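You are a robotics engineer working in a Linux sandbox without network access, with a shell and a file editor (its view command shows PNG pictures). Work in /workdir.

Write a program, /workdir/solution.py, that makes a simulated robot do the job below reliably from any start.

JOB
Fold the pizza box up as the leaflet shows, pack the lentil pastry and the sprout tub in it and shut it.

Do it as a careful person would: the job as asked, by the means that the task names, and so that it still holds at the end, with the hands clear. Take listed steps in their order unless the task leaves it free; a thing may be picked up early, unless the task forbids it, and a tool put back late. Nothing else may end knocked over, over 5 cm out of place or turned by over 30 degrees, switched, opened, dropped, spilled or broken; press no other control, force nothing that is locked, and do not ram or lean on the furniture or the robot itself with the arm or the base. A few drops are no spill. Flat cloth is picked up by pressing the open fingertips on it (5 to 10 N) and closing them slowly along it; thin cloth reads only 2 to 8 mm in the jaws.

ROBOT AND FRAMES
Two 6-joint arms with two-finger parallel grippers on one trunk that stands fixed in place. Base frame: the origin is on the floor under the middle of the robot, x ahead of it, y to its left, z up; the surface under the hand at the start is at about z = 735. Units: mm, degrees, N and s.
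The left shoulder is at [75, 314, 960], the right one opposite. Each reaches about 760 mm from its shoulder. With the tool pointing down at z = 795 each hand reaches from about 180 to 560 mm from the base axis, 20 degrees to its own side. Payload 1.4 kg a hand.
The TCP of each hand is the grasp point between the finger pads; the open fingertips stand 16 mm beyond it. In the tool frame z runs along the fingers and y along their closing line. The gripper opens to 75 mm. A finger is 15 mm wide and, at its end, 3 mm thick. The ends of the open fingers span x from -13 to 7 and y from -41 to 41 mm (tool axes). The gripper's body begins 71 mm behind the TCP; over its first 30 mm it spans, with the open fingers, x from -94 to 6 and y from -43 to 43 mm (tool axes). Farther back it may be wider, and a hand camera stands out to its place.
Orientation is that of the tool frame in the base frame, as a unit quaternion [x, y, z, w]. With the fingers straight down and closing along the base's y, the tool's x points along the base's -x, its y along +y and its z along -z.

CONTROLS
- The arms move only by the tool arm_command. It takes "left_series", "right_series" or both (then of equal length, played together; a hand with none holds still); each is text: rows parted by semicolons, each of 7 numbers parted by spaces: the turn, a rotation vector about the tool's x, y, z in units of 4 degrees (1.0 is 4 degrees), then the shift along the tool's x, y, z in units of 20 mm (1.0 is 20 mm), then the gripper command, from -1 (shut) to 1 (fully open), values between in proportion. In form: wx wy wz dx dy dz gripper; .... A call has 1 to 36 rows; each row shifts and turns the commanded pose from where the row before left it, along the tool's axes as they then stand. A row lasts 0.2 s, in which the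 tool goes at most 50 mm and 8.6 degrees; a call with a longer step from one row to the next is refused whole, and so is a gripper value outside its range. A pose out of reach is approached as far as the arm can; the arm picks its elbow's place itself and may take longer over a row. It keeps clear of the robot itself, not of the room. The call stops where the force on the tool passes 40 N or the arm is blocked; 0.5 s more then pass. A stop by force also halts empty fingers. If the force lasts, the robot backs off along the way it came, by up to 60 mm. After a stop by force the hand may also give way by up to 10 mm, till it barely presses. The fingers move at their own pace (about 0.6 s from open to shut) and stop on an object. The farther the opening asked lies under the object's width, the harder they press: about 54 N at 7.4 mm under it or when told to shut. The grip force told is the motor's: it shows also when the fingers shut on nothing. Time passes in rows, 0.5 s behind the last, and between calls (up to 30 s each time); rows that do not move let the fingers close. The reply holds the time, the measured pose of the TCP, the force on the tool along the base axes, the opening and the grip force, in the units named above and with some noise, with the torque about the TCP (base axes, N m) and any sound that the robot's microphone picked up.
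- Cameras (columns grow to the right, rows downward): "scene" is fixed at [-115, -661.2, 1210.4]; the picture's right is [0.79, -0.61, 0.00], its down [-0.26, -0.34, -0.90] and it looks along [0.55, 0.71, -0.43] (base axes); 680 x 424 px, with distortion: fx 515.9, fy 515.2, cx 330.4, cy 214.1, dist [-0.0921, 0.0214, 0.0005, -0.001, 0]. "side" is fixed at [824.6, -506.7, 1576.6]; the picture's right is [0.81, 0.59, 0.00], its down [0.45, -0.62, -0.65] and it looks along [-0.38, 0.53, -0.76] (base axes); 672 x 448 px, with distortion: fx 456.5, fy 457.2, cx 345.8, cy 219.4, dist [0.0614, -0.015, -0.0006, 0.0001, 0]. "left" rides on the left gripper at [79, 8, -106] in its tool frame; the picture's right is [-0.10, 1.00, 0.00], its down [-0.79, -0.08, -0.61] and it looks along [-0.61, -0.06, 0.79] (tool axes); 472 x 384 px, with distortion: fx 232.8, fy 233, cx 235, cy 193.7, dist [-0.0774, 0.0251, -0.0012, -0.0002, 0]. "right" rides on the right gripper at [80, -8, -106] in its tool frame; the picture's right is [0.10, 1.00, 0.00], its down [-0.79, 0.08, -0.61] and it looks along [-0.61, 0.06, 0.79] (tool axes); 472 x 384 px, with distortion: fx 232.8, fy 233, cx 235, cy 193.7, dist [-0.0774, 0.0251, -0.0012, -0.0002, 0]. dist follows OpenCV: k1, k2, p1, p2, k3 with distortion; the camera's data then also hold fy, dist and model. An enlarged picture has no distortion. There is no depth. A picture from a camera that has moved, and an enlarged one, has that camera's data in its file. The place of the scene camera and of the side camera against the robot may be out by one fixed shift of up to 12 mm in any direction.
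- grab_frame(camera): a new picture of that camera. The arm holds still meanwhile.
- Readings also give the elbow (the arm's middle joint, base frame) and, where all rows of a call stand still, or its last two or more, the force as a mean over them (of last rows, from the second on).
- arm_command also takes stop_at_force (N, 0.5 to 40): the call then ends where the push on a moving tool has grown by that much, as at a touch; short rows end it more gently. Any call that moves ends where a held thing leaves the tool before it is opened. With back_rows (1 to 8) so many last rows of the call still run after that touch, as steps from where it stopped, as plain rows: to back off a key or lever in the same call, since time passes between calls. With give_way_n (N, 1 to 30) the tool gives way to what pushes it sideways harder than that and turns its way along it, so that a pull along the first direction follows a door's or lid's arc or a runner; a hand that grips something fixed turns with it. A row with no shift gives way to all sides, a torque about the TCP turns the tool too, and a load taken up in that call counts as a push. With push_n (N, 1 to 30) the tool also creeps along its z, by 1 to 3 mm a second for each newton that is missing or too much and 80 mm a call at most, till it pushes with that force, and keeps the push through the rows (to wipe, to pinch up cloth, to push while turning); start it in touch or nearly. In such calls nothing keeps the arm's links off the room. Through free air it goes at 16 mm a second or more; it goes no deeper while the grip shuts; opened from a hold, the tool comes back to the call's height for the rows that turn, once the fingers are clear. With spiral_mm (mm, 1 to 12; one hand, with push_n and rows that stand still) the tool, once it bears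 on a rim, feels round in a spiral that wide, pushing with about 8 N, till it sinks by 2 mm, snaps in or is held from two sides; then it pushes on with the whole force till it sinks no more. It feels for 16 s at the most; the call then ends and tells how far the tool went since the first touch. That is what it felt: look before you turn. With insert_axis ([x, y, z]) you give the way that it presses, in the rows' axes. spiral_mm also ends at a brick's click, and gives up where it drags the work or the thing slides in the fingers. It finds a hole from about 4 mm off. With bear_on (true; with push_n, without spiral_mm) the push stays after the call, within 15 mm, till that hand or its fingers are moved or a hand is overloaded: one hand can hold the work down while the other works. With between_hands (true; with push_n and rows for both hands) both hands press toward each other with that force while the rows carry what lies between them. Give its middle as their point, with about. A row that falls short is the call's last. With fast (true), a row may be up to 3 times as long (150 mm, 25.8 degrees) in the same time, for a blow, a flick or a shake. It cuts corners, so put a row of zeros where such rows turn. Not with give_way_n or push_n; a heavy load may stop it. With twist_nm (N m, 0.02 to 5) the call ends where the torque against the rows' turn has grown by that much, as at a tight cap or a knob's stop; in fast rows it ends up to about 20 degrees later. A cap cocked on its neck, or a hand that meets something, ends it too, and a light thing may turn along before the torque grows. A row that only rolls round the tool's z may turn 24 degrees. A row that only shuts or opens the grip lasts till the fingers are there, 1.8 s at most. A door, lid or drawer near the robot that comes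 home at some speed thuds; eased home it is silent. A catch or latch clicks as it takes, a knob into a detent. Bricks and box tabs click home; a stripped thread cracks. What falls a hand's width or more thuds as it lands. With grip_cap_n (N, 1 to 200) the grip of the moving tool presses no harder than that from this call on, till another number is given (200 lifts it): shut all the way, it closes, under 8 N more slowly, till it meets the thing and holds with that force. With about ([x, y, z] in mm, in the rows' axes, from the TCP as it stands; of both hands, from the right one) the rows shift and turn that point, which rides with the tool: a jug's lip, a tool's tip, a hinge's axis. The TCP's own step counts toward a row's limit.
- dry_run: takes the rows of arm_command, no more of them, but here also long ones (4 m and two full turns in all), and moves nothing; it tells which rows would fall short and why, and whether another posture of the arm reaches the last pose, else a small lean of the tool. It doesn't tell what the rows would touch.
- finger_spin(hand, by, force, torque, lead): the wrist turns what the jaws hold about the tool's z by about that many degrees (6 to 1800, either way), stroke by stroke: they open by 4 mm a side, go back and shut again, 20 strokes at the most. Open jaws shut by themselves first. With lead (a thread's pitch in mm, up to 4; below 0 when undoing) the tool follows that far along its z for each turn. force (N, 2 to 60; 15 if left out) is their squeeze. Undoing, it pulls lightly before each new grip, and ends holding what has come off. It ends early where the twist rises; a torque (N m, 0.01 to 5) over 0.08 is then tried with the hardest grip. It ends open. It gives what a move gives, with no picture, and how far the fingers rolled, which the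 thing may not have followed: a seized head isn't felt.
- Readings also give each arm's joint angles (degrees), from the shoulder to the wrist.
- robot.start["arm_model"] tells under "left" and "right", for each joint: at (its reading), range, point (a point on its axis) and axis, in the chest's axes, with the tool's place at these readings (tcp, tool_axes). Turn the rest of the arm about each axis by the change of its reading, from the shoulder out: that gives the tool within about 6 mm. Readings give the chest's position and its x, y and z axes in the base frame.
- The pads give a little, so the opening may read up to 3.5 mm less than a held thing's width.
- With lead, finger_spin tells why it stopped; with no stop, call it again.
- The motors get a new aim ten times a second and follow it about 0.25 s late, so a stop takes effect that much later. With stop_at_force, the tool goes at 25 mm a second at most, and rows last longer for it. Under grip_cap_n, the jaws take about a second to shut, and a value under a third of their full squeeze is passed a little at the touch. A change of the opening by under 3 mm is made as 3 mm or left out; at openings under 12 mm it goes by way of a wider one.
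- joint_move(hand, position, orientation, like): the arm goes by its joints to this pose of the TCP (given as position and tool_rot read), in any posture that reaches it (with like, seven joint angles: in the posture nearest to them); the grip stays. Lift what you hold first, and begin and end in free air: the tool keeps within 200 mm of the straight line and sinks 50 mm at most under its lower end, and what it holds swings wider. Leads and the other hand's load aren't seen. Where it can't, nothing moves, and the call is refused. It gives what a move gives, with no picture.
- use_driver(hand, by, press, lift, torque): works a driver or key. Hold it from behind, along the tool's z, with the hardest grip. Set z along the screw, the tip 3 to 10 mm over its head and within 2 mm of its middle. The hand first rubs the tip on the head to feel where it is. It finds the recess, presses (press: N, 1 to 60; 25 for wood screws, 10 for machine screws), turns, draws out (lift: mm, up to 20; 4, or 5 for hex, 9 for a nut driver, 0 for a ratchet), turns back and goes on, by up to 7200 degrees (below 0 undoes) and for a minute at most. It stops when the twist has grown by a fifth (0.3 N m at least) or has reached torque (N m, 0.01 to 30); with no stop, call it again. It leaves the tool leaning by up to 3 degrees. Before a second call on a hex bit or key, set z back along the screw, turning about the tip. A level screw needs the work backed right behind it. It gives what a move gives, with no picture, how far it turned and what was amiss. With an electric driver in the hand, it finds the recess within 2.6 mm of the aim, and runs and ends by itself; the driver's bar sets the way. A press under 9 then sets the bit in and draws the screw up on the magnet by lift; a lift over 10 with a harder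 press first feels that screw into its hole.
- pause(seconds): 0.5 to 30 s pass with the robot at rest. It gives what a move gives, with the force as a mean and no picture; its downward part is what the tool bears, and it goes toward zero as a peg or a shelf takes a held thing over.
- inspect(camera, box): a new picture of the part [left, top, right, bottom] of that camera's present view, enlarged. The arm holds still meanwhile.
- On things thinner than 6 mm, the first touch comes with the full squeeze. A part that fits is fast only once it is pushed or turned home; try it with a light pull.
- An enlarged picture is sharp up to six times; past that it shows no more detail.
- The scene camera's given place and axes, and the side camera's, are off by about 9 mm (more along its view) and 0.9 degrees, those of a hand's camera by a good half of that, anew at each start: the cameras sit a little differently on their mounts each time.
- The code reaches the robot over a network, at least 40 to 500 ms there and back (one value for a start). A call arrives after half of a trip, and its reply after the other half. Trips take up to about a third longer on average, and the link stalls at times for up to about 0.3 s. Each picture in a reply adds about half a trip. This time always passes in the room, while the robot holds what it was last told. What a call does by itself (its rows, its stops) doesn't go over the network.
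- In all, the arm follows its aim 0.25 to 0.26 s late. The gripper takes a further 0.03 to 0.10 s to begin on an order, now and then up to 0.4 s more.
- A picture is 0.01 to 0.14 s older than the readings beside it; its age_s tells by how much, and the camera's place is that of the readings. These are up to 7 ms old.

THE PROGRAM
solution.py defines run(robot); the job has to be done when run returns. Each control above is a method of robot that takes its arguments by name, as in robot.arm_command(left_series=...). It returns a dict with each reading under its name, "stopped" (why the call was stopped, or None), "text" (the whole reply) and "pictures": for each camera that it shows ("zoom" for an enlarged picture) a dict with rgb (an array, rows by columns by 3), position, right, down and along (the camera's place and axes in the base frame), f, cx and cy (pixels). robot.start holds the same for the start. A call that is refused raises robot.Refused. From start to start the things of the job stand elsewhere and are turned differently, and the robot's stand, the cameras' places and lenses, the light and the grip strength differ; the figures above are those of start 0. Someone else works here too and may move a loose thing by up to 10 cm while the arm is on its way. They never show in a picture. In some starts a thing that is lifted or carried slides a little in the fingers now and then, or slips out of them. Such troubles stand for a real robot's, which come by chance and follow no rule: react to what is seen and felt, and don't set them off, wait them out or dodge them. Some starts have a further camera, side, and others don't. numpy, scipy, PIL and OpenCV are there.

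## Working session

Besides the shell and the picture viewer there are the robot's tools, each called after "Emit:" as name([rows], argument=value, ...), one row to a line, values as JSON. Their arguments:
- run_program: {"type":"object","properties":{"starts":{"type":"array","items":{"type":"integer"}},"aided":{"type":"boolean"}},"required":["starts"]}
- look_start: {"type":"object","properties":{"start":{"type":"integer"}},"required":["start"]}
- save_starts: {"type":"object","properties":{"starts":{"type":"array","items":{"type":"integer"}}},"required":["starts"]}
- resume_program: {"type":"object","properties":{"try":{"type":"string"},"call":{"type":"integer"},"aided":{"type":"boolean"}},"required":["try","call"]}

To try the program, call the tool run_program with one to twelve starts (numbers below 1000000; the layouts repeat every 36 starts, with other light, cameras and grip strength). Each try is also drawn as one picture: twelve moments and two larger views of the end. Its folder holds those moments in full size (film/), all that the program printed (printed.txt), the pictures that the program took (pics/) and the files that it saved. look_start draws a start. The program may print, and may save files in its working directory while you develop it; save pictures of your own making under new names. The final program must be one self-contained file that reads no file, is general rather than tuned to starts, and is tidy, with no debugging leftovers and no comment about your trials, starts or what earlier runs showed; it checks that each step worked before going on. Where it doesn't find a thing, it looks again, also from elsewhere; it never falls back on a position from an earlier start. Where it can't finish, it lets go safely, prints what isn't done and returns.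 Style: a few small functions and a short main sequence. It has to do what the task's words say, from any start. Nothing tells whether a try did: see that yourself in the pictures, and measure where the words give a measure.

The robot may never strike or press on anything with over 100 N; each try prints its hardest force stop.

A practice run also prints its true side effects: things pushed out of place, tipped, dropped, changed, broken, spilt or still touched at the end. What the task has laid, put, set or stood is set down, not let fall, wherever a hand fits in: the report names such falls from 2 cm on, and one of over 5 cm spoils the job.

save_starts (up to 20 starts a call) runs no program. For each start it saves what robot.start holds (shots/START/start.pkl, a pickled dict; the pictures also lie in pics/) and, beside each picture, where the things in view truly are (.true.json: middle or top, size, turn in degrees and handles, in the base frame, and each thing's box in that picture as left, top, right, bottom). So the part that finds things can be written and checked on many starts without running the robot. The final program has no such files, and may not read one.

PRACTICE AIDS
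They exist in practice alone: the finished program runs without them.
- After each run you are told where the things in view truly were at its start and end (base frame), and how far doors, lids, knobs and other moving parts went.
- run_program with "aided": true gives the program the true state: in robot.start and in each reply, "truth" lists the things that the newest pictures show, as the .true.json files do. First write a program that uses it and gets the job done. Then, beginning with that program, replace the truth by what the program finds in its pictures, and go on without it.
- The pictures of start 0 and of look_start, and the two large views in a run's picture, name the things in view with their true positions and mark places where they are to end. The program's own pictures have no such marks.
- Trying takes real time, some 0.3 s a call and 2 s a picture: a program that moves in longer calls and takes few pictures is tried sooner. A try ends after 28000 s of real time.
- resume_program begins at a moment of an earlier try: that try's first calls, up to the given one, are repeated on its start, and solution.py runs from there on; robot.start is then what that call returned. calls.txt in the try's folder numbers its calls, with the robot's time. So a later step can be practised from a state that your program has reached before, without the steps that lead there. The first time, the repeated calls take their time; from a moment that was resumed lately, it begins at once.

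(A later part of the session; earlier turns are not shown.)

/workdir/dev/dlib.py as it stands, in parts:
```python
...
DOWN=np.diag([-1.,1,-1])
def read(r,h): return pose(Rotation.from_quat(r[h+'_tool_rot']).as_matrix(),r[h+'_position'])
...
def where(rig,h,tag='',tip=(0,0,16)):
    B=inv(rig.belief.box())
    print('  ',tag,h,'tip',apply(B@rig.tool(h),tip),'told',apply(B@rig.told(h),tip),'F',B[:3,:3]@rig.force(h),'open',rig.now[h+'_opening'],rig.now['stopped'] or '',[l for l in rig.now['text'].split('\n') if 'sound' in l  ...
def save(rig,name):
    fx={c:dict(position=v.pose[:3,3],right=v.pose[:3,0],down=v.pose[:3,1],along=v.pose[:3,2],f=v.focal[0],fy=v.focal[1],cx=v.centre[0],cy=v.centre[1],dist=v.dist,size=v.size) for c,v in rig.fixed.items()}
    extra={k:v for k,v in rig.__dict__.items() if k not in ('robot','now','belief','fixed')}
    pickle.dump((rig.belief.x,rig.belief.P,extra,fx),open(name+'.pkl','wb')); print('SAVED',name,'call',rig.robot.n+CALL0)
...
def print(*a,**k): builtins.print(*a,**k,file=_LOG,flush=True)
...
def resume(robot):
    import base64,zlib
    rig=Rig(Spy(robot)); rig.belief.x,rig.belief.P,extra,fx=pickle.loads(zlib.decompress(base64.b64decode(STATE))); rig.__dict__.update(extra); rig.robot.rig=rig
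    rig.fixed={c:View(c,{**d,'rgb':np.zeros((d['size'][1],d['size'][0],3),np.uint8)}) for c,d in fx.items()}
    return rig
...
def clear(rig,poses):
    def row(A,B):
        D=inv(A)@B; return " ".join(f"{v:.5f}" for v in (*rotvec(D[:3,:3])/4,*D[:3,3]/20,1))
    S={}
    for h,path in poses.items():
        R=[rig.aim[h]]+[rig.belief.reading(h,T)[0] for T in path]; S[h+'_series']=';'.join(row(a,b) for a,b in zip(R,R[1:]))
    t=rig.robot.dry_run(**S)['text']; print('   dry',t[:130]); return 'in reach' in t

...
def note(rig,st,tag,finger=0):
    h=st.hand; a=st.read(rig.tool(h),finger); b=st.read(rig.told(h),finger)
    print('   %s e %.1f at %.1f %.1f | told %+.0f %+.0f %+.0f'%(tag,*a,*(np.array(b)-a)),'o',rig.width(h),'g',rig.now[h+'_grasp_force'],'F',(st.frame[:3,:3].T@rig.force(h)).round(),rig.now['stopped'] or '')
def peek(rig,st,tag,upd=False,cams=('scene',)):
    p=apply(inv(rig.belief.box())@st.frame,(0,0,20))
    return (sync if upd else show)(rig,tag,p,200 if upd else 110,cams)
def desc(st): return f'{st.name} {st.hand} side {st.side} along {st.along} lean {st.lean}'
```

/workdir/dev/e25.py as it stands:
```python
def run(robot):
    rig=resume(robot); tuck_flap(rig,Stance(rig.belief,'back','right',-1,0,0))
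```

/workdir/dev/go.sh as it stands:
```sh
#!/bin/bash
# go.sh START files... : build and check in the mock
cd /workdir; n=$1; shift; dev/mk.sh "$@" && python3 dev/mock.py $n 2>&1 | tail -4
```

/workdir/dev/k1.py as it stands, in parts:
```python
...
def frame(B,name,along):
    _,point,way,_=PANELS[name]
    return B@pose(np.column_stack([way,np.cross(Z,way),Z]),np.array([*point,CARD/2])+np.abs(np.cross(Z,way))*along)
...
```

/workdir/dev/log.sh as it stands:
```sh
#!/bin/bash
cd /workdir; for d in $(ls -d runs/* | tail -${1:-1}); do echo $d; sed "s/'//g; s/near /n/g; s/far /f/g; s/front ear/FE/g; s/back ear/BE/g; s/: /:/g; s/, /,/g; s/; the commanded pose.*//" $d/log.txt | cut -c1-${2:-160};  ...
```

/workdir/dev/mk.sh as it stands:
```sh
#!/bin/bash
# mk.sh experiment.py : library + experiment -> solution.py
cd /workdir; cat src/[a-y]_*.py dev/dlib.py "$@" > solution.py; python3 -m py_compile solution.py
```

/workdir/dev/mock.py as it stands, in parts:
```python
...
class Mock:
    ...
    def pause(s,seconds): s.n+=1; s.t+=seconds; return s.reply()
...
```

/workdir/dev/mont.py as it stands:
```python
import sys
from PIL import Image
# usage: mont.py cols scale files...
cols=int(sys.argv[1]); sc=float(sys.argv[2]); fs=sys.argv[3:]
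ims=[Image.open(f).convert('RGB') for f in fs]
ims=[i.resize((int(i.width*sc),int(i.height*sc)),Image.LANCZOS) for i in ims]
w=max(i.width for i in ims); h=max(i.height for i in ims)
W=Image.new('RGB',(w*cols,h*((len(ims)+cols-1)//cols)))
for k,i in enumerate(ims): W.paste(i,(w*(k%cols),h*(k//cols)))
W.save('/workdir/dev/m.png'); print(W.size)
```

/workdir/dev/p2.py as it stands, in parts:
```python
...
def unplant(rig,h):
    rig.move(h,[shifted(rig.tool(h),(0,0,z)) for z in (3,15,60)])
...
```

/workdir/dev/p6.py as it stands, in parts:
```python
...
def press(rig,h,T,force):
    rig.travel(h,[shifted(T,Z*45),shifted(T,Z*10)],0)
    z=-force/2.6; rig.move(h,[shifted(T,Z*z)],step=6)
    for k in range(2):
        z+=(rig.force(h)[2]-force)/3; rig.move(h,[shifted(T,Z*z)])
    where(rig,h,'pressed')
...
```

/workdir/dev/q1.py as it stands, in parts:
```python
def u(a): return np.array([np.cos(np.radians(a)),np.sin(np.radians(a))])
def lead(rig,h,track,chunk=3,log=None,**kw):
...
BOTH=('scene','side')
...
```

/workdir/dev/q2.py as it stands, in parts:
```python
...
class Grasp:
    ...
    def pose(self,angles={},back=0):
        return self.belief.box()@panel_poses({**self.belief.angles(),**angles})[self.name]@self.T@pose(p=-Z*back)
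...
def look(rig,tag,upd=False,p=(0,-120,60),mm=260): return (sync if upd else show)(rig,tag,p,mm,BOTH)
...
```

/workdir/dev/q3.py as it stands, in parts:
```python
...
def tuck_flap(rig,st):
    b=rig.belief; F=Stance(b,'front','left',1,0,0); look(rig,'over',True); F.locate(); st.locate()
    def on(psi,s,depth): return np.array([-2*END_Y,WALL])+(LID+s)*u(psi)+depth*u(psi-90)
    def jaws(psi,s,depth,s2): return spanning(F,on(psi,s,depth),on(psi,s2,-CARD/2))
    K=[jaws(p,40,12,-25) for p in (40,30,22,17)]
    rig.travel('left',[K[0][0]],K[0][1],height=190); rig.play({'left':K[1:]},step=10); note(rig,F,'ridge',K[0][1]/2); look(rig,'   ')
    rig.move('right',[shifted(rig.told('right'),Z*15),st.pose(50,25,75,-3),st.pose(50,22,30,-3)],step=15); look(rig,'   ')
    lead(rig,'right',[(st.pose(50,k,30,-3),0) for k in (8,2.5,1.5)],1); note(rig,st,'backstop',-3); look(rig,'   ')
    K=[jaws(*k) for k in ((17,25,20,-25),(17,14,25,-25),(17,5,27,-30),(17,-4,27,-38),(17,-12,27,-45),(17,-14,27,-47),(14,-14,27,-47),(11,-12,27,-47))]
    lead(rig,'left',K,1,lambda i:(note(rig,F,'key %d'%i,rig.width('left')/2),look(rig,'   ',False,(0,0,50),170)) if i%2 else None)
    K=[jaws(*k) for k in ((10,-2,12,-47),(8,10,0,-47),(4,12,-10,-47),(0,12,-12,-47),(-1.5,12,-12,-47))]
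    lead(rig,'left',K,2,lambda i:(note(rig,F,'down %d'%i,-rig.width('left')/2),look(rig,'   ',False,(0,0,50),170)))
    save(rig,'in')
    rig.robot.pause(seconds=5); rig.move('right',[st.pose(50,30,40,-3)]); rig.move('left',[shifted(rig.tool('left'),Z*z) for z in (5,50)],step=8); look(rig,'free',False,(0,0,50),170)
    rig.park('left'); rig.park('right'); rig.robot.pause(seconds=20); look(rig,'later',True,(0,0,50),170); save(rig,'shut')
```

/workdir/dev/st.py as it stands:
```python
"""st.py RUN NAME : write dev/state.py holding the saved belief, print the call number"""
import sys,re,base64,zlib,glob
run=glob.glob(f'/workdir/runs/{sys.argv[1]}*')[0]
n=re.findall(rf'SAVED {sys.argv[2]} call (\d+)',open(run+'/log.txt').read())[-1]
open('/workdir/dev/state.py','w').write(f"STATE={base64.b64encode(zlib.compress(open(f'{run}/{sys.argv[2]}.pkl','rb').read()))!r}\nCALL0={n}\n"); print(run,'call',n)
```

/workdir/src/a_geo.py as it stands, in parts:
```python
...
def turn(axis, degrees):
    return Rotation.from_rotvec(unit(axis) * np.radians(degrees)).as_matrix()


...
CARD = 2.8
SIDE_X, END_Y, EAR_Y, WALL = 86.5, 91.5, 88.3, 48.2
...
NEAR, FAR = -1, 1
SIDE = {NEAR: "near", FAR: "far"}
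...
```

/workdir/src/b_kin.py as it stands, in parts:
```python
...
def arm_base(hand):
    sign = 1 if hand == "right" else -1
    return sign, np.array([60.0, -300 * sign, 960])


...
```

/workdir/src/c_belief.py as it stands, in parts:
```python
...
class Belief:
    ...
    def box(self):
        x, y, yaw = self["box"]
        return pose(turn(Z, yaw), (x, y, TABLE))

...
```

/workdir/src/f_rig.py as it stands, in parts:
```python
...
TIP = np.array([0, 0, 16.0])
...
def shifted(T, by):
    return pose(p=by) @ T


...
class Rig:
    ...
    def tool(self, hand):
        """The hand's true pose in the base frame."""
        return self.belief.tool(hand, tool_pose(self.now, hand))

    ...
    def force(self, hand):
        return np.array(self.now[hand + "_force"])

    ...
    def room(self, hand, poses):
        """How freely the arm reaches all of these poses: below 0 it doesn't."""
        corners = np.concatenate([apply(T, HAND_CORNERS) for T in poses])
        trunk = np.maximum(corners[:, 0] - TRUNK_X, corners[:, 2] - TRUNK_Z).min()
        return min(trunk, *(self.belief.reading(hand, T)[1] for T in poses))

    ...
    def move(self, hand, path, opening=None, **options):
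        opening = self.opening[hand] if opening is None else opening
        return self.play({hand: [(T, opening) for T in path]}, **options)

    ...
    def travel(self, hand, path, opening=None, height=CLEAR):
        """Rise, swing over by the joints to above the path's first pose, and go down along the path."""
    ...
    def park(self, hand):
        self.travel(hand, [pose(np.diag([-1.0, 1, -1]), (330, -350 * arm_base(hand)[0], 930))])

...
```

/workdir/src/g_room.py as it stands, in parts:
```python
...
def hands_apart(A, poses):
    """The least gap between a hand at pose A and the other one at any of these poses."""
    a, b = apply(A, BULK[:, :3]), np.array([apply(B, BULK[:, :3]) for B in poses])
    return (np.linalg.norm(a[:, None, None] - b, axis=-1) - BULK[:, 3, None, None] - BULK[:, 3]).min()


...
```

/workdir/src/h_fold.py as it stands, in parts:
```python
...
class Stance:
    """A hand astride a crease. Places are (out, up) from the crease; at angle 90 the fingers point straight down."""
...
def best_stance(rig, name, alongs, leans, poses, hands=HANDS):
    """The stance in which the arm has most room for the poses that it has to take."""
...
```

Emit:
resume_program(try="048_start32", call=610, aided=true)

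```text
start 32: the program crashed; ended at 824 s after 7 calls; force stops 0; side effects: pie box lid is still touched; picture: runs/051_start32/film.png
truly, at the start (base frame, mm): pizza box middle [417.0, -25.0, 736.0], turned 175.0 degrees; lentil pastry middle [325.0, 228.0, 749.0], turned -87.0 degrees; pizza box inside top [417.0, -26.0, 738.0], turned 175.0 degrees; sprout tub middle [452.0, 219.0, 752.0], turned -93.0 degrees; pizza box right back ear middle [297.0, -129.0, 736.0], turned to 0.0 degrees (shut 90.0, open 0.0); pizza box right side middle [307.0, -14.0, 736.0], turned to 0.0 degrees (shut 90.0, open 0.0); pizza box back wall middle [407.0, -140.0, 736.0], turned to -0.0 degrees (shut 90.0, open 0.0); pizza box right lid wing middle [296.0, -244.0, 736.0], turned to 0.0 degrees (shut 90.0, open 0.0); pizza box right front ear middle [318.0, 102.0, 736.0], turned to -0.0 degrees (shut 90.0, open 0.0); pizza box inner wall middle [433.0, 145.0, 736.0], turned to 0.0 degrees (shut 90.0, open 0.0); pizza box lid middle [396.0, -250.0, 736.0], turned to 0.0 degrees (shut 90.0, open 0.0); pizza box front wall middle [428.0, 91.0, 736.0], turned to -0.0 degrees (shut 90.0, open 0.0); pizza box wall top middle [431.0, 118.0, 736.0], turned to -0.0 degrees (shut 90.0, open 0.0); pizza box left back ear middle [517.0, -150.0, 736.0], turned to 0.0 degrees (shut 90.0, open 0.0); pizza box left side middle [528.0, -35.0, 736.0], turned to 0.0 degrees (shut 90.0, open 0.0); pizza box left lid wing middle [496.0, -263.0, 736.0], turned to 0.0 degrees (shut 90.0, open 0.0)
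truly, at the end (base frame, mm): pizza box middle [372.0, -46.0, 736.0], turned 179.0 degrees; lentil pastry middle [325.0, 228.0, 749.0], turned -87.0 degrees; pizza box inside top [372.0, -47.0, 738.0], turned 179.0 degrees; sprout tub middle [452.0, 219.0, 752.0], turned -93.0 degrees; pizza box lid middle [371.0, -63.0, 831.0], turned to 57.1 degrees (shut 90.0, open 0.0); pizza box lid flap middle [372.0, 28.0, 871.0], turned to 51.5 degrees (shut 90.0, open 0.0); pizza box back wall middle [371.0, -137.0, 761.0], turned to 90.5 degrees (shut 90.0, open 0.0); pizza box left back ear middle [431.0, -133.0, 761.0], turned to 91.7 degrees (shut 90.0, open 0.0); pizza box right back ear middle [311.0, -133.0, 761.0], turned to 90.2 degrees (shut 90.0, open 0.0); pizza box left lid wing middle [453.0, -52.0, 817.0], turned to 90.1 degrees (shut 90.0, open 0.0); pizza box right lid wing middle [290.0, -50.0, 817.0], turned to 90.6 degrees (shut 90.0, open 0.0); pizza box left side middle [459.0, -46.0, 761.0], turned to 88.8 degrees (shut 90.0, open 0.0); pizza box right side middle [285.0, -45.0, 761.0], turned to 88.8 degrees (shut 90.0, open 0.0); pizza box wall top middle [372.0, 43.0, 785.0], turned to 81.8 degrees (shut 90.0, open 0.0); pizza box inner wall middle [372.0, 39.0, 762.0], turned to 97.3 degrees (shut 90.0, open 0.0); pizza box front wall middle [372.0, 46.0, 761.0], turned to 89.5 degrees (shut 90.0, open 0.0)
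truly, parts that move: pizza box right back ear turns from 90 (shut) to 0 (open) degrees: 0 at the start, 0 to 90.2 on the way, 90.2 at the end; pizza box right side turns from 90 (shut) to 0 (open) degrees: 0 at the start, 0 to 88.8 on the way, 88.8 at the end; pizza box back wall turns from 90 (shut) to 0 (open) degrees: -0 at the start, -0 to 90.5 on the way, 90.5 at the end; pizza box right lid wing turns from 90 (shut) to 0 (open) degrees: 0 at the start, 0 to 90.6 on the way, 90.6 at the end; pizza box right front ear turns from 90 (shut) to 0 (open) degrees: -0 at the start, -0 to -0 on the way, -0 at the end; pizza box inner wall turns from 90 (shut) to 0 (open) degrees: 0 at the start, 0 to 97.3 on the way, 97.3 at the end; pizza box lid turns from 90 (shut) to 0 (open) degrees: 0 at the start, 0 to 58.8 on the way, 57.1 at the end; pizza box front wall turns from 90 (shut) to 0 (open) degrees: -0 at the start, -0 to 89.5 on the way, 89.5 at the end
Traceback (most recent call last):
  File "solution.py", line 915, in run
    rig=resume(robot); tuck_flap(rig,Stance(rig.belief,'back','right',-1,0,0))
                       ~~~~~~~~~^^^^^^^^^^^^^^^^^^^^^^^^^^^^^^^^^^^^^^^^^^^^^^
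  File "solution.py", line 904, in tuck_flap
    rig.travel('left',[K[0][0]],K[0][1],height=190); rig.play({'left':K[1:]},step=10); note(rig,F,'ridge',K[0][1]/2); look(rig,'   ')
    ~~~~~~~~~~^^^^^^^^^^^^^^^^^^^^^^^^^^^^^^^^^^^^^
  File "solution.py", line 536, in travel
    self.go(hand, swing + [above, path[0]], opening, step=40)
    ~~~~~~~^^^^^^^^^^^^^^^^^^^^^^^^^^^^^^^^^^^^^^^^^^^^^^^^^^
  File "solution.py", line 518, in go
    raise Trouble(f"the {hand} hand did not get where it has to go")
<run_path>.Trouble: the left hand did not get where it has to go
```

```bash
cd /workdir && dev/log.sh 1 150
```

```text
runs/051_start32
over [372,-46,-1,736,0] {front:90,top:82,inner:97,back:90,lid:59,flap:57,near:89,nBE:90,nwing:91,far:89,fBE:92,fwing:90}
   # 4 left hand out of reach,approached as fas the arm can:row 13 (row 13:joint 4 at its end (1 is at the shoulder); short by 10.0 mm and 5.0 degrees
   # 5 left hand out of reach,approached as fas the arm can:row 1 (row 1:joint 4 at its end (1 is at the shoulder); short by 10.0 mm and 6.0 degrees)
   # 6 left hand out of reach,approached as fas the arm can:row 1 (row 1:joint 4 at its end (1 is at the shoulder); short by 9.0 mm and 6.0 degrees)
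   # 7 left hand out of reach,approached as fas the arm can:row 1 (row 1:joint 4 at its end (1 is at the shoulder); short by 9.0 mm and 6.0 degrees)
```

```bash
cd /workdir && python3 - <<'E'
s=open('dev/q3.py').read()
s=s.replace("K=[jaws(p,40,12,-25) for p in (40,30,22,17)]","K=[(F.pose(85,*on(p,-25,-CARD/2),-33),66) for p in (38,30,22,17)]")
open('dev/q3.py','w').write(s)
E
dev/go.sh 32 dev/state.py dev/p2.py dev/q[123].py dev/e25.py; grep -E "key|down|ridge" /tmp/mock/log.txt | cut -c1-60
```

```text
mock ok 52 calls 61 s
   ridge e 85.0 at 23.9 87.1 | told +0 +0 -0 o 66.0 g 0 F [0
   key 1 e 72.9 at 3.1 79.0 | told +0 +0 -0 o 47.095125 g 0 
   key 3 e 67.1 at -13.5 71.8 | told +0 +0 -0 o 44.300625000
   key 5 e 66.3 at -23.1 68.9 | told +0 +0 -0 o 43.537875000
   key 7 e 61.9 at -19.8 52.4 | told +0 +0 -0 o 45.07275 g 0
   down 1 e 96.6 at -58.4 67.1 | told +0 +0 -0 o 57.01725 g 
   down 3 e 100.2 at -57.0 49.6 | told +0 +0 -0 o 59.9445000
   down 4 e 98.7 at -57.0 46.3 | told +0 +0 -0 o 59.94450000
```

Emit:
resume_program(try="048_start32", call=610, aided=true)

```text
start 32: the program ran to its end; ended at 882 s after 54 calls; force stops 0; side effects: none; picture: runs/052_start32/film.png
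truly, at the start (base frame, mm): pizza box middle [417.0, -25.0, 736.0], turned 175.0 degrees; lentil pastry middle [325.0, 228.0, 749.0], turned -87.0 degrees; pizza box inside top [417.0, -26.0, 738.0], turned 175.0 degrees; sprout tub middle [452.0, 219.0, 752.0], turned -93.0 degrees; pizza box right back ear middle [297.0, -129.0, 736.0], turned to 0.0 degrees (shut 90.0, open 0.0); pizza box right side middle [307.0, -14.0, 736.0], turned to 0.0 degrees (shut 90.0, open 0.0); pizza box back wall middle [407.0, -140.0, 736.0], turned to -0.0 degrees (shut 90.0, open 0.0); pizza box right lid wing middle [296.0, -244.0, 736.0], turned to 0.0 degrees (shut 90.0, open 0.0); pizza box right front ear middle [318.0, 102.0, 736.0], turned to -0.0 degrees (shut 90.0, open 0.0); pizza box inner wall middle [433.0, 145.0, 736.0], turned to 0.0 degrees (shut 90.0, open 0.0); pizza box lid middle [396.0, -250.0, 736.0], turned to 0.0 degrees (shut 90.0, open 0.0); pizza box front wall middle [428.0, 91.0, 736.0], turned to -0.0 degrees (shut 90.0, open 0.0); pizza box wall top middle [431.0, 118.0, 736.0], turned to -0.0 degrees (shut 90.0, open 0.0); pizza box left back ear middle [517.0, -150.0, 736.0], turned to 0.0 degrees (shut 90.0, open 0.0); pizza box left side middle [528.0, -35.0, 736.0], turned to 0.0 degrees (shut 90.0, open 0.0); pizza box left lid wing middle [496.0, -263.0, 736.0], turned to 0.0 degrees (shut 90.0, open 0.0)
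truly, at the end (base frame, mm): pizza box middle [373.0, -45.0, 736.0], turned 179.0 degrees; lentil pastry middle [325.0, 228.0, 749.0], turned -87.0 degrees; pizza box inside top [373.0, -47.0, 738.0], turned 179.0 degrees; sprout tub middle [452.0, 219.0, 752.0], turned -93.0 degrees; pizza box back wall middle [370.0, -138.0, 761.0], turned to 87.5 degrees (shut 90.0, open 0.0); pizza box right back ear middle [311.0, -132.0, 761.0], turned to 89.7 degrees (shut 90.0, open 0.0); pizza box left back ear middle [430.0, -135.0, 761.0], turned to 89.7 degrees (shut 90.0, open 0.0); pizza box lid middle [372.0, -52.0, 783.0], turned to 93.6 degrees (shut 90.0, open 0.0); pizza box wall top middle [375.0, 43.0, 785.0], turned to 81.8 degrees (shut 90.0, open 0.0); pizza box right lid wing middle [291.0, -47.0, 764.0], turned to 90.6 degrees (shut 90.0, open 0.0); pizza box front wall middle [375.0, 47.0, 761.0], turned to 89.5 degrees (shut 90.0, open 0.0); pizza box right side middle [286.0, -43.0, 761.0], turned to 89.4 degrees (shut 90.0, open 0.0); pizza box inner wall middle [375.0, 40.0, 762.0], turned to 97.3 degrees (shut 90.0, open 0.0); pizza box lid flap middle [375.0, 35.0, 762.0], turned to 86.1 degrees (shut 90.0, open 0.0); pizza box left lid wing middle [454.0, -51.0, 764.0], turned to 90.1 degrees (shut 90.0, open 0.0); pizza box left side middle [459.0, -47.0, 761.0], turned to 89.4 degrees (shut 90.0, open 0.0)
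truly, parts that move: pizza box right back ear turns from 90 (shut) to 0 (open) degrees: 0 at the start, 0 to 90.2 on the way, 89.7 at the end; pizza box right side turns from 90 (shut) to 0 (open) degrees: 0 at the start, 0 to 89.4 on the way, 89.4 at the end; pizza box back wall turns from 90 (shut) to 0 (open) degrees: -0 at the start, -0 to 90.5 on the way, 87.5 at the end; pizza box right lid wing turns from 90 (shut) to 0 (open) degrees: 0 at the start, 0 to 90.6 on the way, 90.6 at the end; pizza box right front ear turns from 90 (shut) to 0 (open) degrees: -0 at the start, -0 to 89.6 on the way, 89.6 at the end; pizza box inner wall turns from 90 (shut) to 0 (open) degrees: 0 at the start, 0 to 97.3 on the way, 97.3 at the end; pizza box lid turns from 90 (shut) to 0 (open) degrees: 0 at the start, 0 to 93.6 on the way, 93.6 at the end; pizza box front wall turns from 90 (shut) to 0 (open) degrees: -0 at the start, -0 to 89.5 on the way, 89.5 at the end
```

```bash
cd /workdir && dev/log.sh 1 150
```

```text
runs/052_start32
over [372,-46,-1,736,0] {front:90,top:82,inner:97,back:90,lid:59,flap:57,near:89,nBE:90,nwing:91,far:89,fBE:92,fwing:90}
   ridge e 84.5 at 22.8 86.2 | told +0 +1 +1 o 65.5 g 0.3 F [-1. -2.  0.] 
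     {lid:72,flap:50}
     {}
   backstop e 49.8 at 2.0 30.2 | told +0 +1 -0 o 0.0 g 44.1 F [ 1.  2. -0.] 
     {}
   key 1 e 73.2 at 2.9 79.0 | told -0 -1 +1 o 46.4 g 0.4 F [-3. -4. -1.] 
    [372,-44,-1,736,0] {lid:74,flap:57}
   key 3 e 68.3 at -10.3 71.6 | told -1 -5 +2 o 43.9 g 0.7 F [4. 3. 1.] 
    [372,-49,-1,736,0] {flap:77,nFE:90}
   key 5 e 68.3 at -21.2 69.5 | told -2 -8 +2 o 43.9 g 1.4 F [4. 1. 1.] 
     {back:86,lid:78,flap:97,fBE:90}
   key 7 e 64.2 at -20.3 52.7 | told -2 -7 +4 o 43.9 g 1.8 F [ 2. -4.  1.] 
     {lid:84,flap:99}
   down 1 e 95.7 at -62.2 68.0 | told +1 +4 -1 o 56.9 g 0.1 F [5. 6. 2.] 
     {flap:91}
   down 3 e 99.8 at -57.3 48.3 | told +0 +3 +1 o 59.8 g 0.0 F [-4. -2.  2.] 
    [373,-45,-1,736,0] {back:88,lid:93,flap:87}
   down 4 e 98.3 at -56.8 46.6 | told +0 +3 +1 o 59.8 g 0.5 F [-1.  0.  2.] 
     {}
SAVED in call 650
free  {}
later  {}
SAVED shut call 664
```

```bash
cd /workdir/runs/052_start32/pics && python3 ../../../dev/mont.py 2 0.7 $(ls *.png | tail -2)
```

```text
(950, 313)
```

View /workdir/dev/m.png

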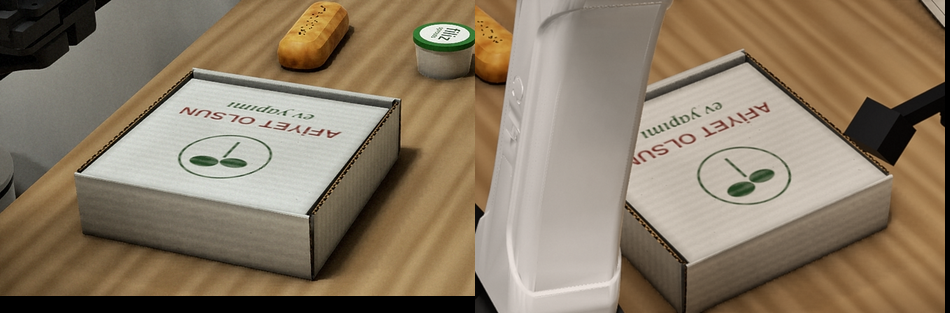

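```bash
cd /workdir && for r in 034 035; do echo == $r; sed "s/'//g; s/near /n/g; s/far /f/g; s/front ear/FE/g; s/back ear/BE/g; s/: /:/g; s/, /,/g" runs/${r}_*/log.txt | cut -c1-125 | head -48; done; ls runs/052_start32/pics | head -4
```

```text
== 034
start [396,-94,-11,737,0] {far:81,near:77}
   planted right tip [ -1.8 -49.5  -1.7] told [ -0.  -50.  -12.5] F [ 0.8 -6.5 28.4] open 0.0  
ear nFE left room 22
   pushed left tip [-88.7 104.1  26.2] told [-64.5  56.6  24. ] F [ 4.3 10.9 12.6] open 0.0  
  top [396,-93,-11,739,1] {nFE:16,front:-6,near:115,top:3,far:81,inner:3}
  rest [396,-93,-11,736,0] {nFE:4,far:81,near:81}
ear fFE left room 29
   pushed left tip [74.1 58.2 27.3] told [53.8 51.8 24. ] F [-1.6  3.2  3. ] open 0.0  
  top [395,-93,-11,736,0] {far:126,near:81,nFE:4}
  rest [394,-91,-10,736,0] {fFE:4,far:83,near:81,nFE:4}
SAVED fe call 205
   planted left tip [-1.5 48.6 -2.2] told [ -0.   50.  -16.8] F [ 3.5  4.1 22.8] open 0.0  
ear nBE right room 18
   pushed right tip [-66.6 -59.8  22.9] told [-67.5 -57.3  24. ] F [-0.2 -0.7  1.1] open 0.0  
  top [393,-91,-10,736,0] {nBE:143,near:83,far:83,fFE:4,nFE:4}
  rest [393,-91,-10,736,0] {nBE:73,far:83,fFE:4,near:75,nFE:4}
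ear fBE right room 28
   pushed right tip [ 40.1 -61.5  21.8] told [ 40.2 -52.7  24. ] F [-4.8 -4.   3.5] open 0.0  
  top [393,-92,-10,736,0] {fBE:150,far:92,fFE:4,near:75,nFE:4,nBE:73}
  rest [393,-92,-10,736,0] {fBE:76,far:78,fFE:4,near:75,nFE:4,nBE:73}
end [393,-92,-10,736,0] {nBE:73,fBE:76,near:75,far:78,nFE:4}
SAVED ears call 243
== 035
start [396,-94,-11,737,0] {far:81,near:77}
swing fright side -1 along -50 lean -10 from 81 room [25,41,38]
   astride depth 28 e 81.1 at 9.8 18.5 | told +0 -1 +1 o 18.4 g 0.2 F [0. 0. 1.] 
   gripped e 81.2 at 1.2 18.5 | told +0 +1 +2 o 2.2 g 56.8 F [-3. -2.  2.] 
  gripped [396,-93,-11,737,0] {far:81,near:77}
   top r 19 e 142.0 at -12.4 12.4 | told +0 -1 -2 o 2.2 g 56.8 F [0. 2. 6.] 
  top [400,-91,-10,737,0] {far:140,fBE:-5,near:77,fFE:-5}
  slid [371,-61,3,736,0] {far:81,near:77}
  rest [371,-61,3,736,0] {far:81,near:77}
SAVED slid call 187
   planted right tip [ -2.6 -53.7  -1.4] told [ -0. -55. -13.] F [ 2.  -8.7 24.6] open 0.0  
ear nFE left side 1 along -116.69999999999999 lean 75 e0 19 room 9
   # 24 stopped in row 3 (right hand):the force on the tool passed its limit at 40 N (the readings are from after the stop); 
   gripped e 18.8 at 34.7 5.0 | told +0 +0 +0 o 2.2 g 57.0 F [ 1. -1.  2.] stopped in row 3 (right hand):the force on the too
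   # 25 left hand out of reach,approached as fas the arm can:row 26 (row 26:the arm would meet the other arm; short by 3.0 mm
   top e 125.3 at -19.1 28.0 | told +27 -12 -12 o 2.2 g 56.5 F [ 2.  0. -0.] 
  top [370,-57,2,737,0] {nFE:124,near:86,far:81}
  rest [369,-58,2,736,0] {nFE:59,far:81,near:81}
ear fFE left side 1 along 116.69999999999999 lean -90 e0 -1 room 22
   gripped e -0.9 at 35.4 0.8 | told +0 -0 -1 o 2.2 g 57.4 F [-1.  0. -0.] 
   top e 151.4 at -31.4 18.5 | told +1 +0 -2 o 1.8 g 56.7 F [-5.  1. -6.] 
  top [369,-58,2,736,0] {fFE:150,far:85,near:81,nFE:59}
  rest [369,-58,3,736,0] {fFE:79,far:84,near:81,nFE:59}
   planted left tip [-2.1 52.7 -2. ] told [ -0.   55.  -14.8] F [-4.2  9.6 28.4] open 0.0  
ear nBE right side -1 along -116.69999999999999 lean -90 e0 -1 room 13
   gripped e -0.7 at 35.7 -2.8 | told -0 -1 +2 o 1.8 g 56.8 F [-0. -1.  1.] 
   top e 151.3 at -31.7 18.9 | told +1 +1 -2 o 1.8 g 56.9 F [-0. -4.  1.] 
  top [370,-60,3,736,0] {nBE:151,near:85,fFE:67,nFE:59,far:84}
  rest [370,-60,3,736,0] {nBE:79,fFE:67,nFE:59,far:85,near:81}
ear fBE right side -1 along 116.69999999999999 lean 90 e0 -1 room 25
   gripped e -1.0 at 34.2 0.2 | told +0 +1 -1 o 1.8 g 56.4 F [-0.  1. -1.] 
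   top e 151.5 at -29.0 17.5 | told +0 -2 -1 o 1.8 g 57.0 F [1. 2. 1.] 
  top [370,-61,3,736,0] {fBE:152,far:85,fFE:62,nFE:59,near:81,nBE:79}
  rest [370,-61,3,736,0] {fBE:80,fFE:61,nFE:59,far:85,near:81,nBE:79}
end [370,-61,3,736,0] {nBE:79,fBE:80,near:81,nFE:59}
SAVED ears call 261
676_zoom.json
676_zoom.png
677_zoom.json
677_zoom.png
```

```bash
cd /workdir && for r in 033; do echo == $r; sed "s/'//g; s/near /n/g; s/far /f/g; s/front ear/FE/g; s/back ear/BE/g; s/: /:/g; s/, /,/g" runs/${r}_*/log.txt | cut -c1-110 | head -60; done; cat dev/lay2.py | head -30
```

```text
== 033
pry fright side -1 along 0 lean 0 from 1 room 63
   closed e 88.6 at -20.2 -1.9 | told -0 +1 -12 o 67.3 g 6.6 F [ 1.  1. 22.] 
   tilt e 94.6 at -22.2 -3.6 | told -0 +0 -13 o 66.6 g 10.8 F [ 2.  3. 27.] 
   tilt e 98.9 at -22.5 -3.7 | told -1 -2 -14 o 66.2 g 9.9 F [ 1.  3. 29.] 
   tilt e 103.8 at -22.6 -4.4 | told -2 -4 -13 o 65.5 g 10.6 F [-4.  2. 28.] 
   tilt e 106.0 at -20.1 -3.5 | told -1 -2 -13 o 49.7 g 0.1 F [-5.  4. 30.] 
   # 12 stopped in row 1 (right hand):the force on the tool passed its limit at 40 N (the readings are from af
   tilt e 113.5 at -12.2 2.2 | told +0 +0 +0 o 23.4 g 0.0 F [-2. -1.  4.] stopped in row 1 (right hand):the fo
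  top [392,-112,-10,736,0] {far:7,near:77}
  rest [391,-112,-10,736,0] {far:7,near:77}
pry fright side -1 along 0 lean 0 from 7 room 64
   closed e 88.6 at -20.1 -2.0 | told -0 +1 -13 o 66.6 g 5.3 F [ 4.  3. 20.] 
   tilt e 95.6 at -19.2 -3.0 | told -1 -3 -14 o 63.0 g 11.6 F [ 3.  3. 25.] 
   tilt e 100.7 at -19.1 -3.1 | told -2 -6 -16 o 62.3 g 7.8 F [ 0.  1. 27.] 
   tilt e 106.1 at -19.5 -3.2 | told -3 -8 -16 o 61.2 g 9.1 F [-1.  2. 29.] 
   tilt e 110.6 at -19.6 -4.5 | told -4 -11 -16 o 60.5 g 8.4 F [-3.  1. 29.] 
   tilt e 116.2 at -18.3 -2.5 | told -5 -15 -18 o 58.7 g 7.0 F [-5. -0. 29.] 
   tilt e 121.7 at -13.5 -0.6 | told -7 -21 -20 o 54.0 g 4.9 F [-4. -0. 22.] 
  top [391,-112,-10,736,0] {far:51,near:77}
  rest [391,-112,-10,736,0] {far:23,near:77}
pry fright side -1 along 0 lean 0 from 23 room 64
   closed e 88.3 at -19.3 -1.7 | told -0 -0 -15 o 62.3 g 8.2 F [-0.  1. 20.] 
   tilt e 95.6 at -20.3 -2.3 | told -1 -5 -17 o 60.8 g 9.3 F [ 0.  1. 25.] 
   tilt e 100.5 at -21.3 -2.9 | told -2 -6 -18 o 59.0 g 12.6 F [-1.  1. 25.] 
   tilt e 106.3 at -19.4 -3.3 | told -3 -11 -18 o 55.4 g 9.4 F [-2. -0. 29.] 
   tilt e 110.8 at -19.0 -4.6 | told -4 -14 -18 o 53.3 g 8.5 F [-3.  0. 27.] 
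   tilt e 118.3 at -6.4 -0.5 | told -7 -25 -21 o 40.7 g 7.9 F [-2. -2. 23.] 
   tilt e 122.3 at -7.8 -1.2 | told -8 -31 -24 o 40.7 g 7.6 F [-1. -0. 24.] 
  top [386,-112,-10,736,0] {far:60,near:77}
  rest [386,-112,-10,736,0] {far:30,near:77}
SAVED far1 call 147
swing fright side 1 along 0 lean -30 from 30 room [12,10,9]
   astride depth 18 e 67.5 at 39.8 3.6 | told +0 +1 +2 o 45.7 g 0.0 F [3. 0. 0.] 
   gripped e 66.3 at 10.0 30.1 | told +1 +1 -1 o 2.2 g 51.2 F [ 4. -1. -0.] 
  gripped [386,-107,-10,737,0] {far:65,near:77}
   top r 32 e 98.9 at -7.8 31.2 | told +1 +3 -1 o 2.2 g 51.5 F [ 3. -1.  2.] 
  top [386,-102,-10,737,0] {far:98,near:77}
   # 61 right hand out of reach,approached as fas the arm can:row 3 (row 3:joint 4 at its end (1 is at the sho
  rest [388,-101,-10,737,0] {far:49,near:77}
swing fright side 1 along -50 lean -10 from 49 room [12,10,10]
   astride depth 28 e 75.2 at 30.2 7.2 | told -0 +0 +0 o 46.1 g 0.0 F [-3. -0. -0.] 
   gripped e 73.9 at 0.8 21.6 | told +1 +3 -2 o 2.5 g 23.9 F [3. 1. 1.] 
  gripped [386,-98,-10,736,0] {far:73,near:77}
   top r 22 e 142.4 at -13.2 14.3 | told -0 -3 -2 o 2.9 g 26.4 F [ 1. -0.  4.] 
  top [395,-96,-11,737,0] {far:139,fBE:-4,near:77,fFE:-4}
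  rest [396,-94,-11,737,0] {far:81,near:77}
SAVED fcall 173
import json,glob,numpy as np,cv2
exec(''.join(open(f).read() for f in sorted(glob.glob('/workdir/src/[a-b]_*.py'))))
tiles=[]
for n in range(36):
    T={t['name']:t for f in glob.glob(f'/workdir/shots/{n}/pics/*.true.json') for t in json.load(open(f))['things']}
    im=np.full((200,170,3),255,np.uint8); px=lambda P: np.int32(np.c_[np.array(P)[:,0]-50,450-np.array(P)[:,1]]/5.6+.5)*1
    b=T['pizza box']; B=pose(turn(Z,b['yaw']-180),(*b['centre'][:2],0))
    for k,p in PANELS.items(): cv2.polylines(im,[px(apply(B,np.c_[p[3],np.zeros(len(p[3]))]))],True,(120,120,120))
    for k,t in T.items():
        if k.startswith('pizza box') and 'leaflet' not in k or 'goal' in k: continue
        if 'size' not in t or 'centre' not in t: continue
        s=np.array(t['size'][:2])/2; P=apply(pose(turn(Z,t['yaw']),t['centre']),[(x*s[0],y*s[1],0) for x,y in((1,1),(1,-1),(-1,-1),(-1,1))])
        cv2.polylines(im,[px(P)],True,{'l':(0,120,255),'s':(0,160,0)}.get(k[0],(255,0,0)))
    for y in (300,-300): cv2.circle(im,tuple(px([(60,y)])[0]),3,0,-1)
    cv2.line(im,tuple(px([(400,450)])[0]),tuple(px([(400,-660)])[0]),(220,220,255)); cv2.line(im,tuple(px([(50,0)])[0]),tuple(px([(1000,0)])[0]),(220,220,255))
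    cv2.putText(im,str(n),(3,12),0,.4,0); im[-1]=0; im[:,-1]=0; tiles.append(im)
    if n==0: print({k:(v.get('centre'),v.get('size')) for k,v in T.items() if not k.startswith('pizza box') or 'leaflet' in k})
cv2.imwrite('/workdir/dev/m.png',np.vstack([np.hstack(tiles[i:i+9]) for i in range(0,36,9)]))
```

```bash
cd /workdir && cat > dev/q4.py <<'E'
def holder_pose(rig,h,spot,yaw,lx,ly):
    R=turn(X,arm_base(h)[0]*ly)@turn(Y,-lx)@turn(Z,yaw)@DOWN
    return rig.belief.box()@pose(R,(*spot,CARD)-R@TIP)
def wall_keys(top=163):
    P=[(90,WALL*u(a)[0]-d,min(32,WALL*u(a)[1]+1)) for a,d in zip(range(4,90,5),np.interp(range(4,90,5),(0,25,60),(1,1,0)))]
    return P
def raise_wall(rig,s,deep=16,top=163):
    name=SIDE[s]; h='right'
    def path(st):
        bite=[st.pose(90,WALL-deep,z,-3) for z in (-3.5,-2.5,-1.5,-.5,.5,1.5,2.5)]
        bite+=[st.pose(90,WALL*u(a)[0]-np.interp(a,(20,70),(deep,2)),min(32,WALL*u(a)[1]+1),-3) for a in range(4,75,4)]
        push=[st.pose(np.interp(a,(90,130),(90,80)),*(33*u(a)+CARD/2*u(a-90)),-3) for a in np.linspace(90,top,10)]
        return bite,push
    st=best_stance(rig,name,(-35,),(-20,20),lambda t:[T for P in path(t) for T in P],(h,))
    st=max((Stance(rig.belief,name,h,side,-35,lean) for side in (1,-1) for lean in (-15,15)),key=lambda t:min(8,rig.room(h,sum(path(t),[])))+10*t.pose(90,0,0)[1,2])
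    bite,push=path(st); print(desc(st),'room',rig.room(h,bite),rig.room(h,push))
    ok=[]
    for yaw,lx in ((-90,8),(-45,8),(0,8),(-90,0),(0,0)):
        H=holder_pose(rig,'left',(-s*64,5),yaw,lx,20); room=rig.room('left',[shifted(H,Z*z) for z in (-12,45)])
        print(' holder',yaw,lx,'room %.0f apart %.0f'%(room,hands_apart(H,push)),end='')
        if clear(rig,{'left':[shifted(H,Z*100),H,H,H],'right':[shifted(bite[0],Z*100),bite[0],push[0],push[-1]]}) and room>5: ok.append(H)
    press(rig,'left',ok[0],24)
    T=lambda out,up: st.pose(90,out,up,-3)
    rig.travel(h,[T(WALL+6,30),T(WALL+6,8)],0); rig.move(h,[T(WALL+6,-3.5)],step=4); note(rig,st,'down',-3)
    rig.move(h,bite[:1],step=5); note(rig,st,'bite',-3); where(rig,'left')
    rig.move(h,bite[1:12],step=5); note(rig,st,'20',-3); peek(rig,st,'   ')
    rig.move(h,bite[12:],step=5); note(rig,st,'72',-3); peek(rig,st,'   ')
    lead(rig,h,[(T,0) for T in push+push[-1:]],4,lambda i:(note(rig,st,'key',-3),peek(rig,st,'   '))); where(rig,'left')
    rig.robot.pause(seconds=4); rig.move(h,push[-2::-1]+[T(8,40),T(12,70)],step=15); peek(rig,st,'  rest',True,BOTH)
    unplant(rig,'left')
E
cat > dev/e26.py <<'E'
def run(robot):
    rig=resume(robot); look(rig,'start',True)
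    raise_wall(rig,NEAR); raise_wall(rig,FAR); look(rig,'walls',True); save(rig,'walls')
E
python3 dev/st.py 041 dragged; dev/go.sh 32 dev/state.py dev/p[26].py dev/q[124].py dev/e26.py; grep -E "room" /tmp/mock/log.txt | cut -c1-70
```

```text
/workdir/runs/041_start32 call 50
mock ok 67 calls 86 s
near right side 1 along -35 lean 15 room 43.12604965766258 45.69051954
 holder -90 8 room 48 apart 31   dry every row is in reach
 holder -45 8 room 37 apart 53   dry every row is in reach
 holder 0 8 room 42 apart -5   dry every row is in reach
 holder -90 0 room 29 apart 45   dry every row is in reach
 holder 0 0 room 20 apart 4   dry every row is in reach
far right side 1 along -35 lean -15 room 10.305755511728279 9.67458903
 holder -90 8 room 66 apart 71   dry every row is in reach
 holder -45 8 room 66 apart 50   dry every row is in reach
 holder 0 8 room 39 apart 46   dry every row is in reach
 holder -90 0 room 59 apart 58   dry every row is in reach
 holder 0 0 room 55 apart 35   dry every row is in reach
```

Emit:
resume_program(try="041_start32", call=50, aided=true)

```text
start 32: the program crashed; ended at 101 s after 40 calls; force stops 0; side effects: none; picture: runs/053_start32/film.png
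truly, at the start (base frame, mm): pizza box middle [417.0, -25.0, 736.0], turned 175.0 degrees; lentil pastry middle [325.0, 228.0, 749.0], turned -87.0 degrees; pizza box inside top [417.0, -26.0, 738.0], turned 175.0 degrees; sprout tub middle [452.0, 219.0, 752.0], turned -93.0 degrees; pizza box right back ear middle [297.0, -129.0, 736.0], turned to 0.0 degrees (shut 90.0, open 0.0); pizza box right side middle [307.0, -14.0, 736.0], turned to 0.0 degrees (shut 90.0, open 0.0); pizza box back wall middle [407.0, -140.0, 736.0], turned to -0.0 degrees (shut 90.0, open 0.0); pizza box right lid wing middle [296.0, -244.0, 736.0], turned to 0.0 degrees (shut 90.0, open 0.0); pizza box right front ear middle [318.0, 102.0, 736.0], turned to -0.0 degrees (shut 90.0, open 0.0); pizza box inner wall middle [433.0, 145.0, 736.0], turned to 0.0 degrees (shut 90.0, open 0.0); pizza box lid middle [396.0, -250.0, 736.0], turned to 0.0 degrees (shut 90.0, open 0.0); pizza box front wall middle [428.0, 91.0, 736.0], turned to -0.0 degrees (shut 90.0, open 0.0); pizza box wall top middle [431.0, 118.0, 736.0], turned to -0.0 degrees (shut 90.0, open 0.0); pizza box left back ear middle [517.0, -150.0, 736.0], turned to 0.0 degrees (shut 90.0, open 0.0); pizza box left side middle [528.0, -35.0, 736.0], turned to 0.0 degrees (shut 90.0, open 0.0); pizza box left lid wing middle [496.0, -263.0, 736.0], turned to 0.0 degrees (shut 90.0, open 0.0)
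truly, at the end (base frame, mm): pizza box middle [383.0, -53.0, 736.0], turned 178.0 degrees; lentil pastry middle [325.0, 228.0, 749.0], turned -87.0 degrees; pizza box inside top [383.0, -55.0, 738.0], turned 178.0 degrees; sprout tub middle [452.0, 219.0, 752.0], turned -93.0 degrees; pizza box left side middle [493.0, -56.0, 737.0], turned to 0.1 degrees (shut 90.0, open 0.0); pizza box right side middle [272.0, -50.0, 737.0], turned to 0.7 degrees (shut 90.0, open 0.0); pizza box right back ear middle [269.0, -165.0, 737.0], turned to 0.0 degrees (shut 90.0, open 0.0); pizza box left front ear middle [496.0, 61.0, 737.0], turned to 0.1 degrees (shut 90.0, open 0.0); pizza box front wall middle [386.0, 63.0, 737.0], turned to 0.1 degrees (shut 90.0, open 0.0); pizza box left back ear middle [490.0, -171.0, 737.0], turned to 0.0 degrees (shut 90.0, open 0.0); pizza box back wall middle [380.0, -169.0, 737.0], turned to 0.0 degrees (shut 90.0, open 0.0); pizza box wall top middle [387.0, 90.0, 737.0], turned to 0.6 degrees (shut 90.0, open 0.0); pizza box right front ear middle [275.0, 67.0, 737.0], turned to 0.1 degrees (shut 90.0, open 0.0); pizza box inner wall middle [387.0, 117.0, 737.0], turned to -0.0 degrees (shut 90.0, open 0.0); pizza box right lid wing middle [276.0, -280.0, 737.0], turned to 0.3 degrees (shut 90.0, open 0.0); pizza box lid middle [377.0, -279.0, 737.0], turned to -0.0 degrees (shut 90.0, open 0.0)
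truly, parts that move: pizza box right back ear turns from 90 (shut) to 0 (open) degrees: 0 at the start, 0 to 0 on the way, 0 at the end; pizza box right side turns from 90 (shut) to 0 (open) degrees: 0 at the start, 0 to 0.7 on the way, 0.7 at the end; pizza box back wall turns from 90 (shut) to 0 (open) degrees: -0 at the start, -0.2 to 0.1 on the way, 0 at the end; pizza box right lid wing turns from 90 (shut) to 0 (open) degrees: 0 at the start, 0 to 0.3 on the way, 0.3 at the end; pizza box right front ear turns from 90 (shut) to 0 (open) degrees: -0 at the start, -0 to 0.1 on the way, 0.1 at the end; pizza box inner wall turns from 90 (shut) to 0 (open) degrees: 0 at the start, 0 to 0 on the way, -0 at the end; pizza box lid turns from 90 (shut) to 0 (open) degrees: 0 at the start, 0 to 0.2 on the way, -0 at the end; pizza box front wall turns from 90 (shut) to 0 (open) degrees: -0 at the start, -0 to 0.1 on the way, 0.1 at the end
Traceback (most recent call last):
  File "solution.py", line 987, in run
    raise_wall(rig,NEAR); raise_wall(rig,FAR); look(rig,'walls',True); save(rig,'walls')
                          ~~~~~~~~~~^^^^^^^^^
  File "solution.py", line 976, in raise_wall
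    press(rig,'left',ok[0],24)
                     ~~^^^
IndexError: list index out of range
```

```bash
cd /workdir && dev/log.sh 1 130
```

```text
runs/053_start32
start [382,-52,-2,737,0] {}
nright side 1 along -35 lean 15 room 43.12604965766258 45.69051954404006
 holder -90 8 room 48 apart 31   dry right hand would fall short:row 3,4 (row 3:the arm would meet the other arm; short by 33.0 mm
 holder -45 8 room 37 apart 53   dry every row is in reach
 holder 0 8 room 42 apart -5   dry every row is in reach
 holder -90 0 room 29 apart 45   dry every row is in reach
 holder 0 0 room 20 apart 4   dry every row is in reach
   pressed left tip [62.6  4.6  0.7] told [ 64.   5. -11.] F [-0.9  3.9 21.3] open 0.0  
   down e 90.3 at 54.6 -1.2 | told -0 -0 -2 o 0.0 g 43.0 F [ 1.  3. 12.] 
   bite e 94.4 at 51.6 -1.7 | told -4 -19 -2 o 0.0 g 42.6 F [ 6.  0. 14.] 
    left tip [62.7  4.3  0.5] told [ 64.   5. -11.] F [-2.8  5.5 19.8] open 0.0  
   20 e 90.3 at 32.2 16.4 | told -0 -3 +1 o 0.0 g 43.0 F [-1. -1. -2.] 
     {}
   72 e 89.8 at 13.6 33.9 | told +0 -1 -2 o 0.0 g 43.1 F [ 1. -0. -0.] 
     {}
   key e 84.0 at -12.4 30.8 | told -0 +0 -0 o 0.0 g 43.4 F [-4. -2. -0.] 
     {}
   key e 80.1 at -25.6 20.4 | told -0 -1 -1 o 0.0 g 42.8 F [2. 1. 1.] 
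     {}
   key e 80.0 at -31.1 10.2 | told +0 -1 -0 o 0.0 g 43.2 F [2. 1. 1.] 
     {}
    left tip [62.8  4.   0.6] told [ 64.   5. -11.] F [-1.1  5.  19.6] open 0.0  
  rest  {}
fright side 1 along -35 lean -15 room 10.467149617797915 9.844898014272488
 holder -90 8 room 66 apart 71   dry left hand would fall short:row 1 (row 1:the arm would meet the other arm; short by 120.0 mm a
 holder -45 8 room 66 apart 50   dry left hand would fall short:row 1 (row 1:the arm would meet the other arm; short by 115.0 mm a
 holder 0 8 room 40 apart 46   dry left hand would fall short:row 1 (row 1:the arm would meet the other arm; short by 100.0 mm and
 holder -90 0 room 59 apart 58   dry right hand would fall short:row 1,2,3,4 (row 1:the arm would meet the other arm; short by 183
 holder 0 0 room 56 apart 35   dry right hand would fall short:row 1,2,3,4 (row 1:joint 6 at its end (1 is at the shoulder); short
```

```bash
cd /workdir && cat > dev/q4.py <<'E'
def holder_pose(rig,h,spot,yaw,lx,ly):
    R=turn(X,arm_base(h)[0]*ly)@turn(Y,-lx)@turn(Z,yaw)@DOWN
    return rig.belief.box()@pose(R,(*spot,CARD)-R@TIP)
def bite(rig,st,L,push):
    h=st.hand; T=lambda out,up,e=90: st.pose(e,out,up,-3)
    rig.travel(h,[T(L+5,30),T(L+5,8)],0); rig.move(h,[T(L+5,-3.5)],step=4); note(rig,st,'down',-3)
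    z0=st.read(rig.tool(h),-3)[2]; deep=5; e=90
    for k in range(4):
        rig.move(h,[T(L-deep,z0-.3,e)]*2,step=5); note(rig,st,'bite %.0f'%deep,-3); F=st.frame[:3,0]@rig.force(h)
        if F>push-1 or k==3: break
        deep=min(36,deep+min(12,(push-F)*2.5)); e=90-deep*.22
    return z0,deep,e
def raise_wall(rig,s,top=163):
    name=SIDE[s]; h='right'; along=-40; lean=-s*15
    st,s2=(Stance(rig.belief,name,h,1,along,l) for l in (0,lean))
    push=[s2.pose(np.interp(a,(90,130),(90,80)),*(33*u(a)+CARD/2*u(a-90)),-3) for a in np.linspace(90,top,10)]
    print(desc(st),'room',rig.room(h,[st.pose(e,WALL+5,z,-3) for e,z in ((90,30),(82,-3))]),rig.room(h,push))
    ok=[]
    for yaw,lx in {NEAR:((-45,8),),FAR:((-90,8),(-45,8),(0,8))}[s]:
        H=holder_pose(rig,'left',(-s*64,0),yaw,lx,20); room=rig.room('left',[shifted(H,Z*z) for z in (-12,45)])
        if clear(rig,{'left':[shifted(H,Z*100),H,H,H],'right':[st.pose(90,50,100),st.pose(90,50,0),push[0],push[-1]]}) and room>5: ok.append(H)
    press(rig,'left',ok[0],26)
    z0,deep,e=bite(rig,st,WALL,11); where(rig,'left')
    rig.move(h,[st.pose(e,WALL-deep,z0+z,-3) for z in np.arange(0,4,.5)]); note(rig,st,'4',-3); peek(rig,st,'   ')
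    arc=lambda a: st.pose(np.interp(a,(20,70),(e,90)),WALL*u(a)[0]-np.interp(a,(20,70),(deep,4)),z0+min(32,WALL*u(a)[1]),-3)
    rig.move(h,[arc(a) for a in range(5,21,2)]); note(rig,st,'20',-3); peek(rig,st,'   ')
    rig.move(h,[arc(a) for a in range(22,41,3)]); note(rig,st,'40',-3); peek(rig,st,'   ')
    rig.move(h,[arc(a) for a in range(44,75,5)]); note(rig,st,'72',-3); peek(rig,st,'   ')
    lead(rig,h,[(T,0) for T in push+push[-1:]],4,lambda i:(note(rig,st,'key',-3),peek(rig,st,'   '))); where(rig,'left')
    rig.robot.pause(seconds=4); rig.move(h,push[-2::-1]+[s2.pose(90,8,40,-3),s2.pose(90,12,70,-3)],step=15); peek(rig,st,'  rest',True,BOTH)
    rig.park(h); unplant(rig,'left'); rig.park('left')
E
dev/go.sh 32 dev/state.py dev/p[26].py dev/q[124].py dev/e26.py; grep -E "room" /tmp/mock/log.txt | cut -c1-70
```

```text
mock ok 82 calls 120 s
near right side 1 along -40 lean 0 room 18.154458823711792 44.81663702
far right side 1 along -40 lean 0 room -0.729450244632357 10.334127590
```

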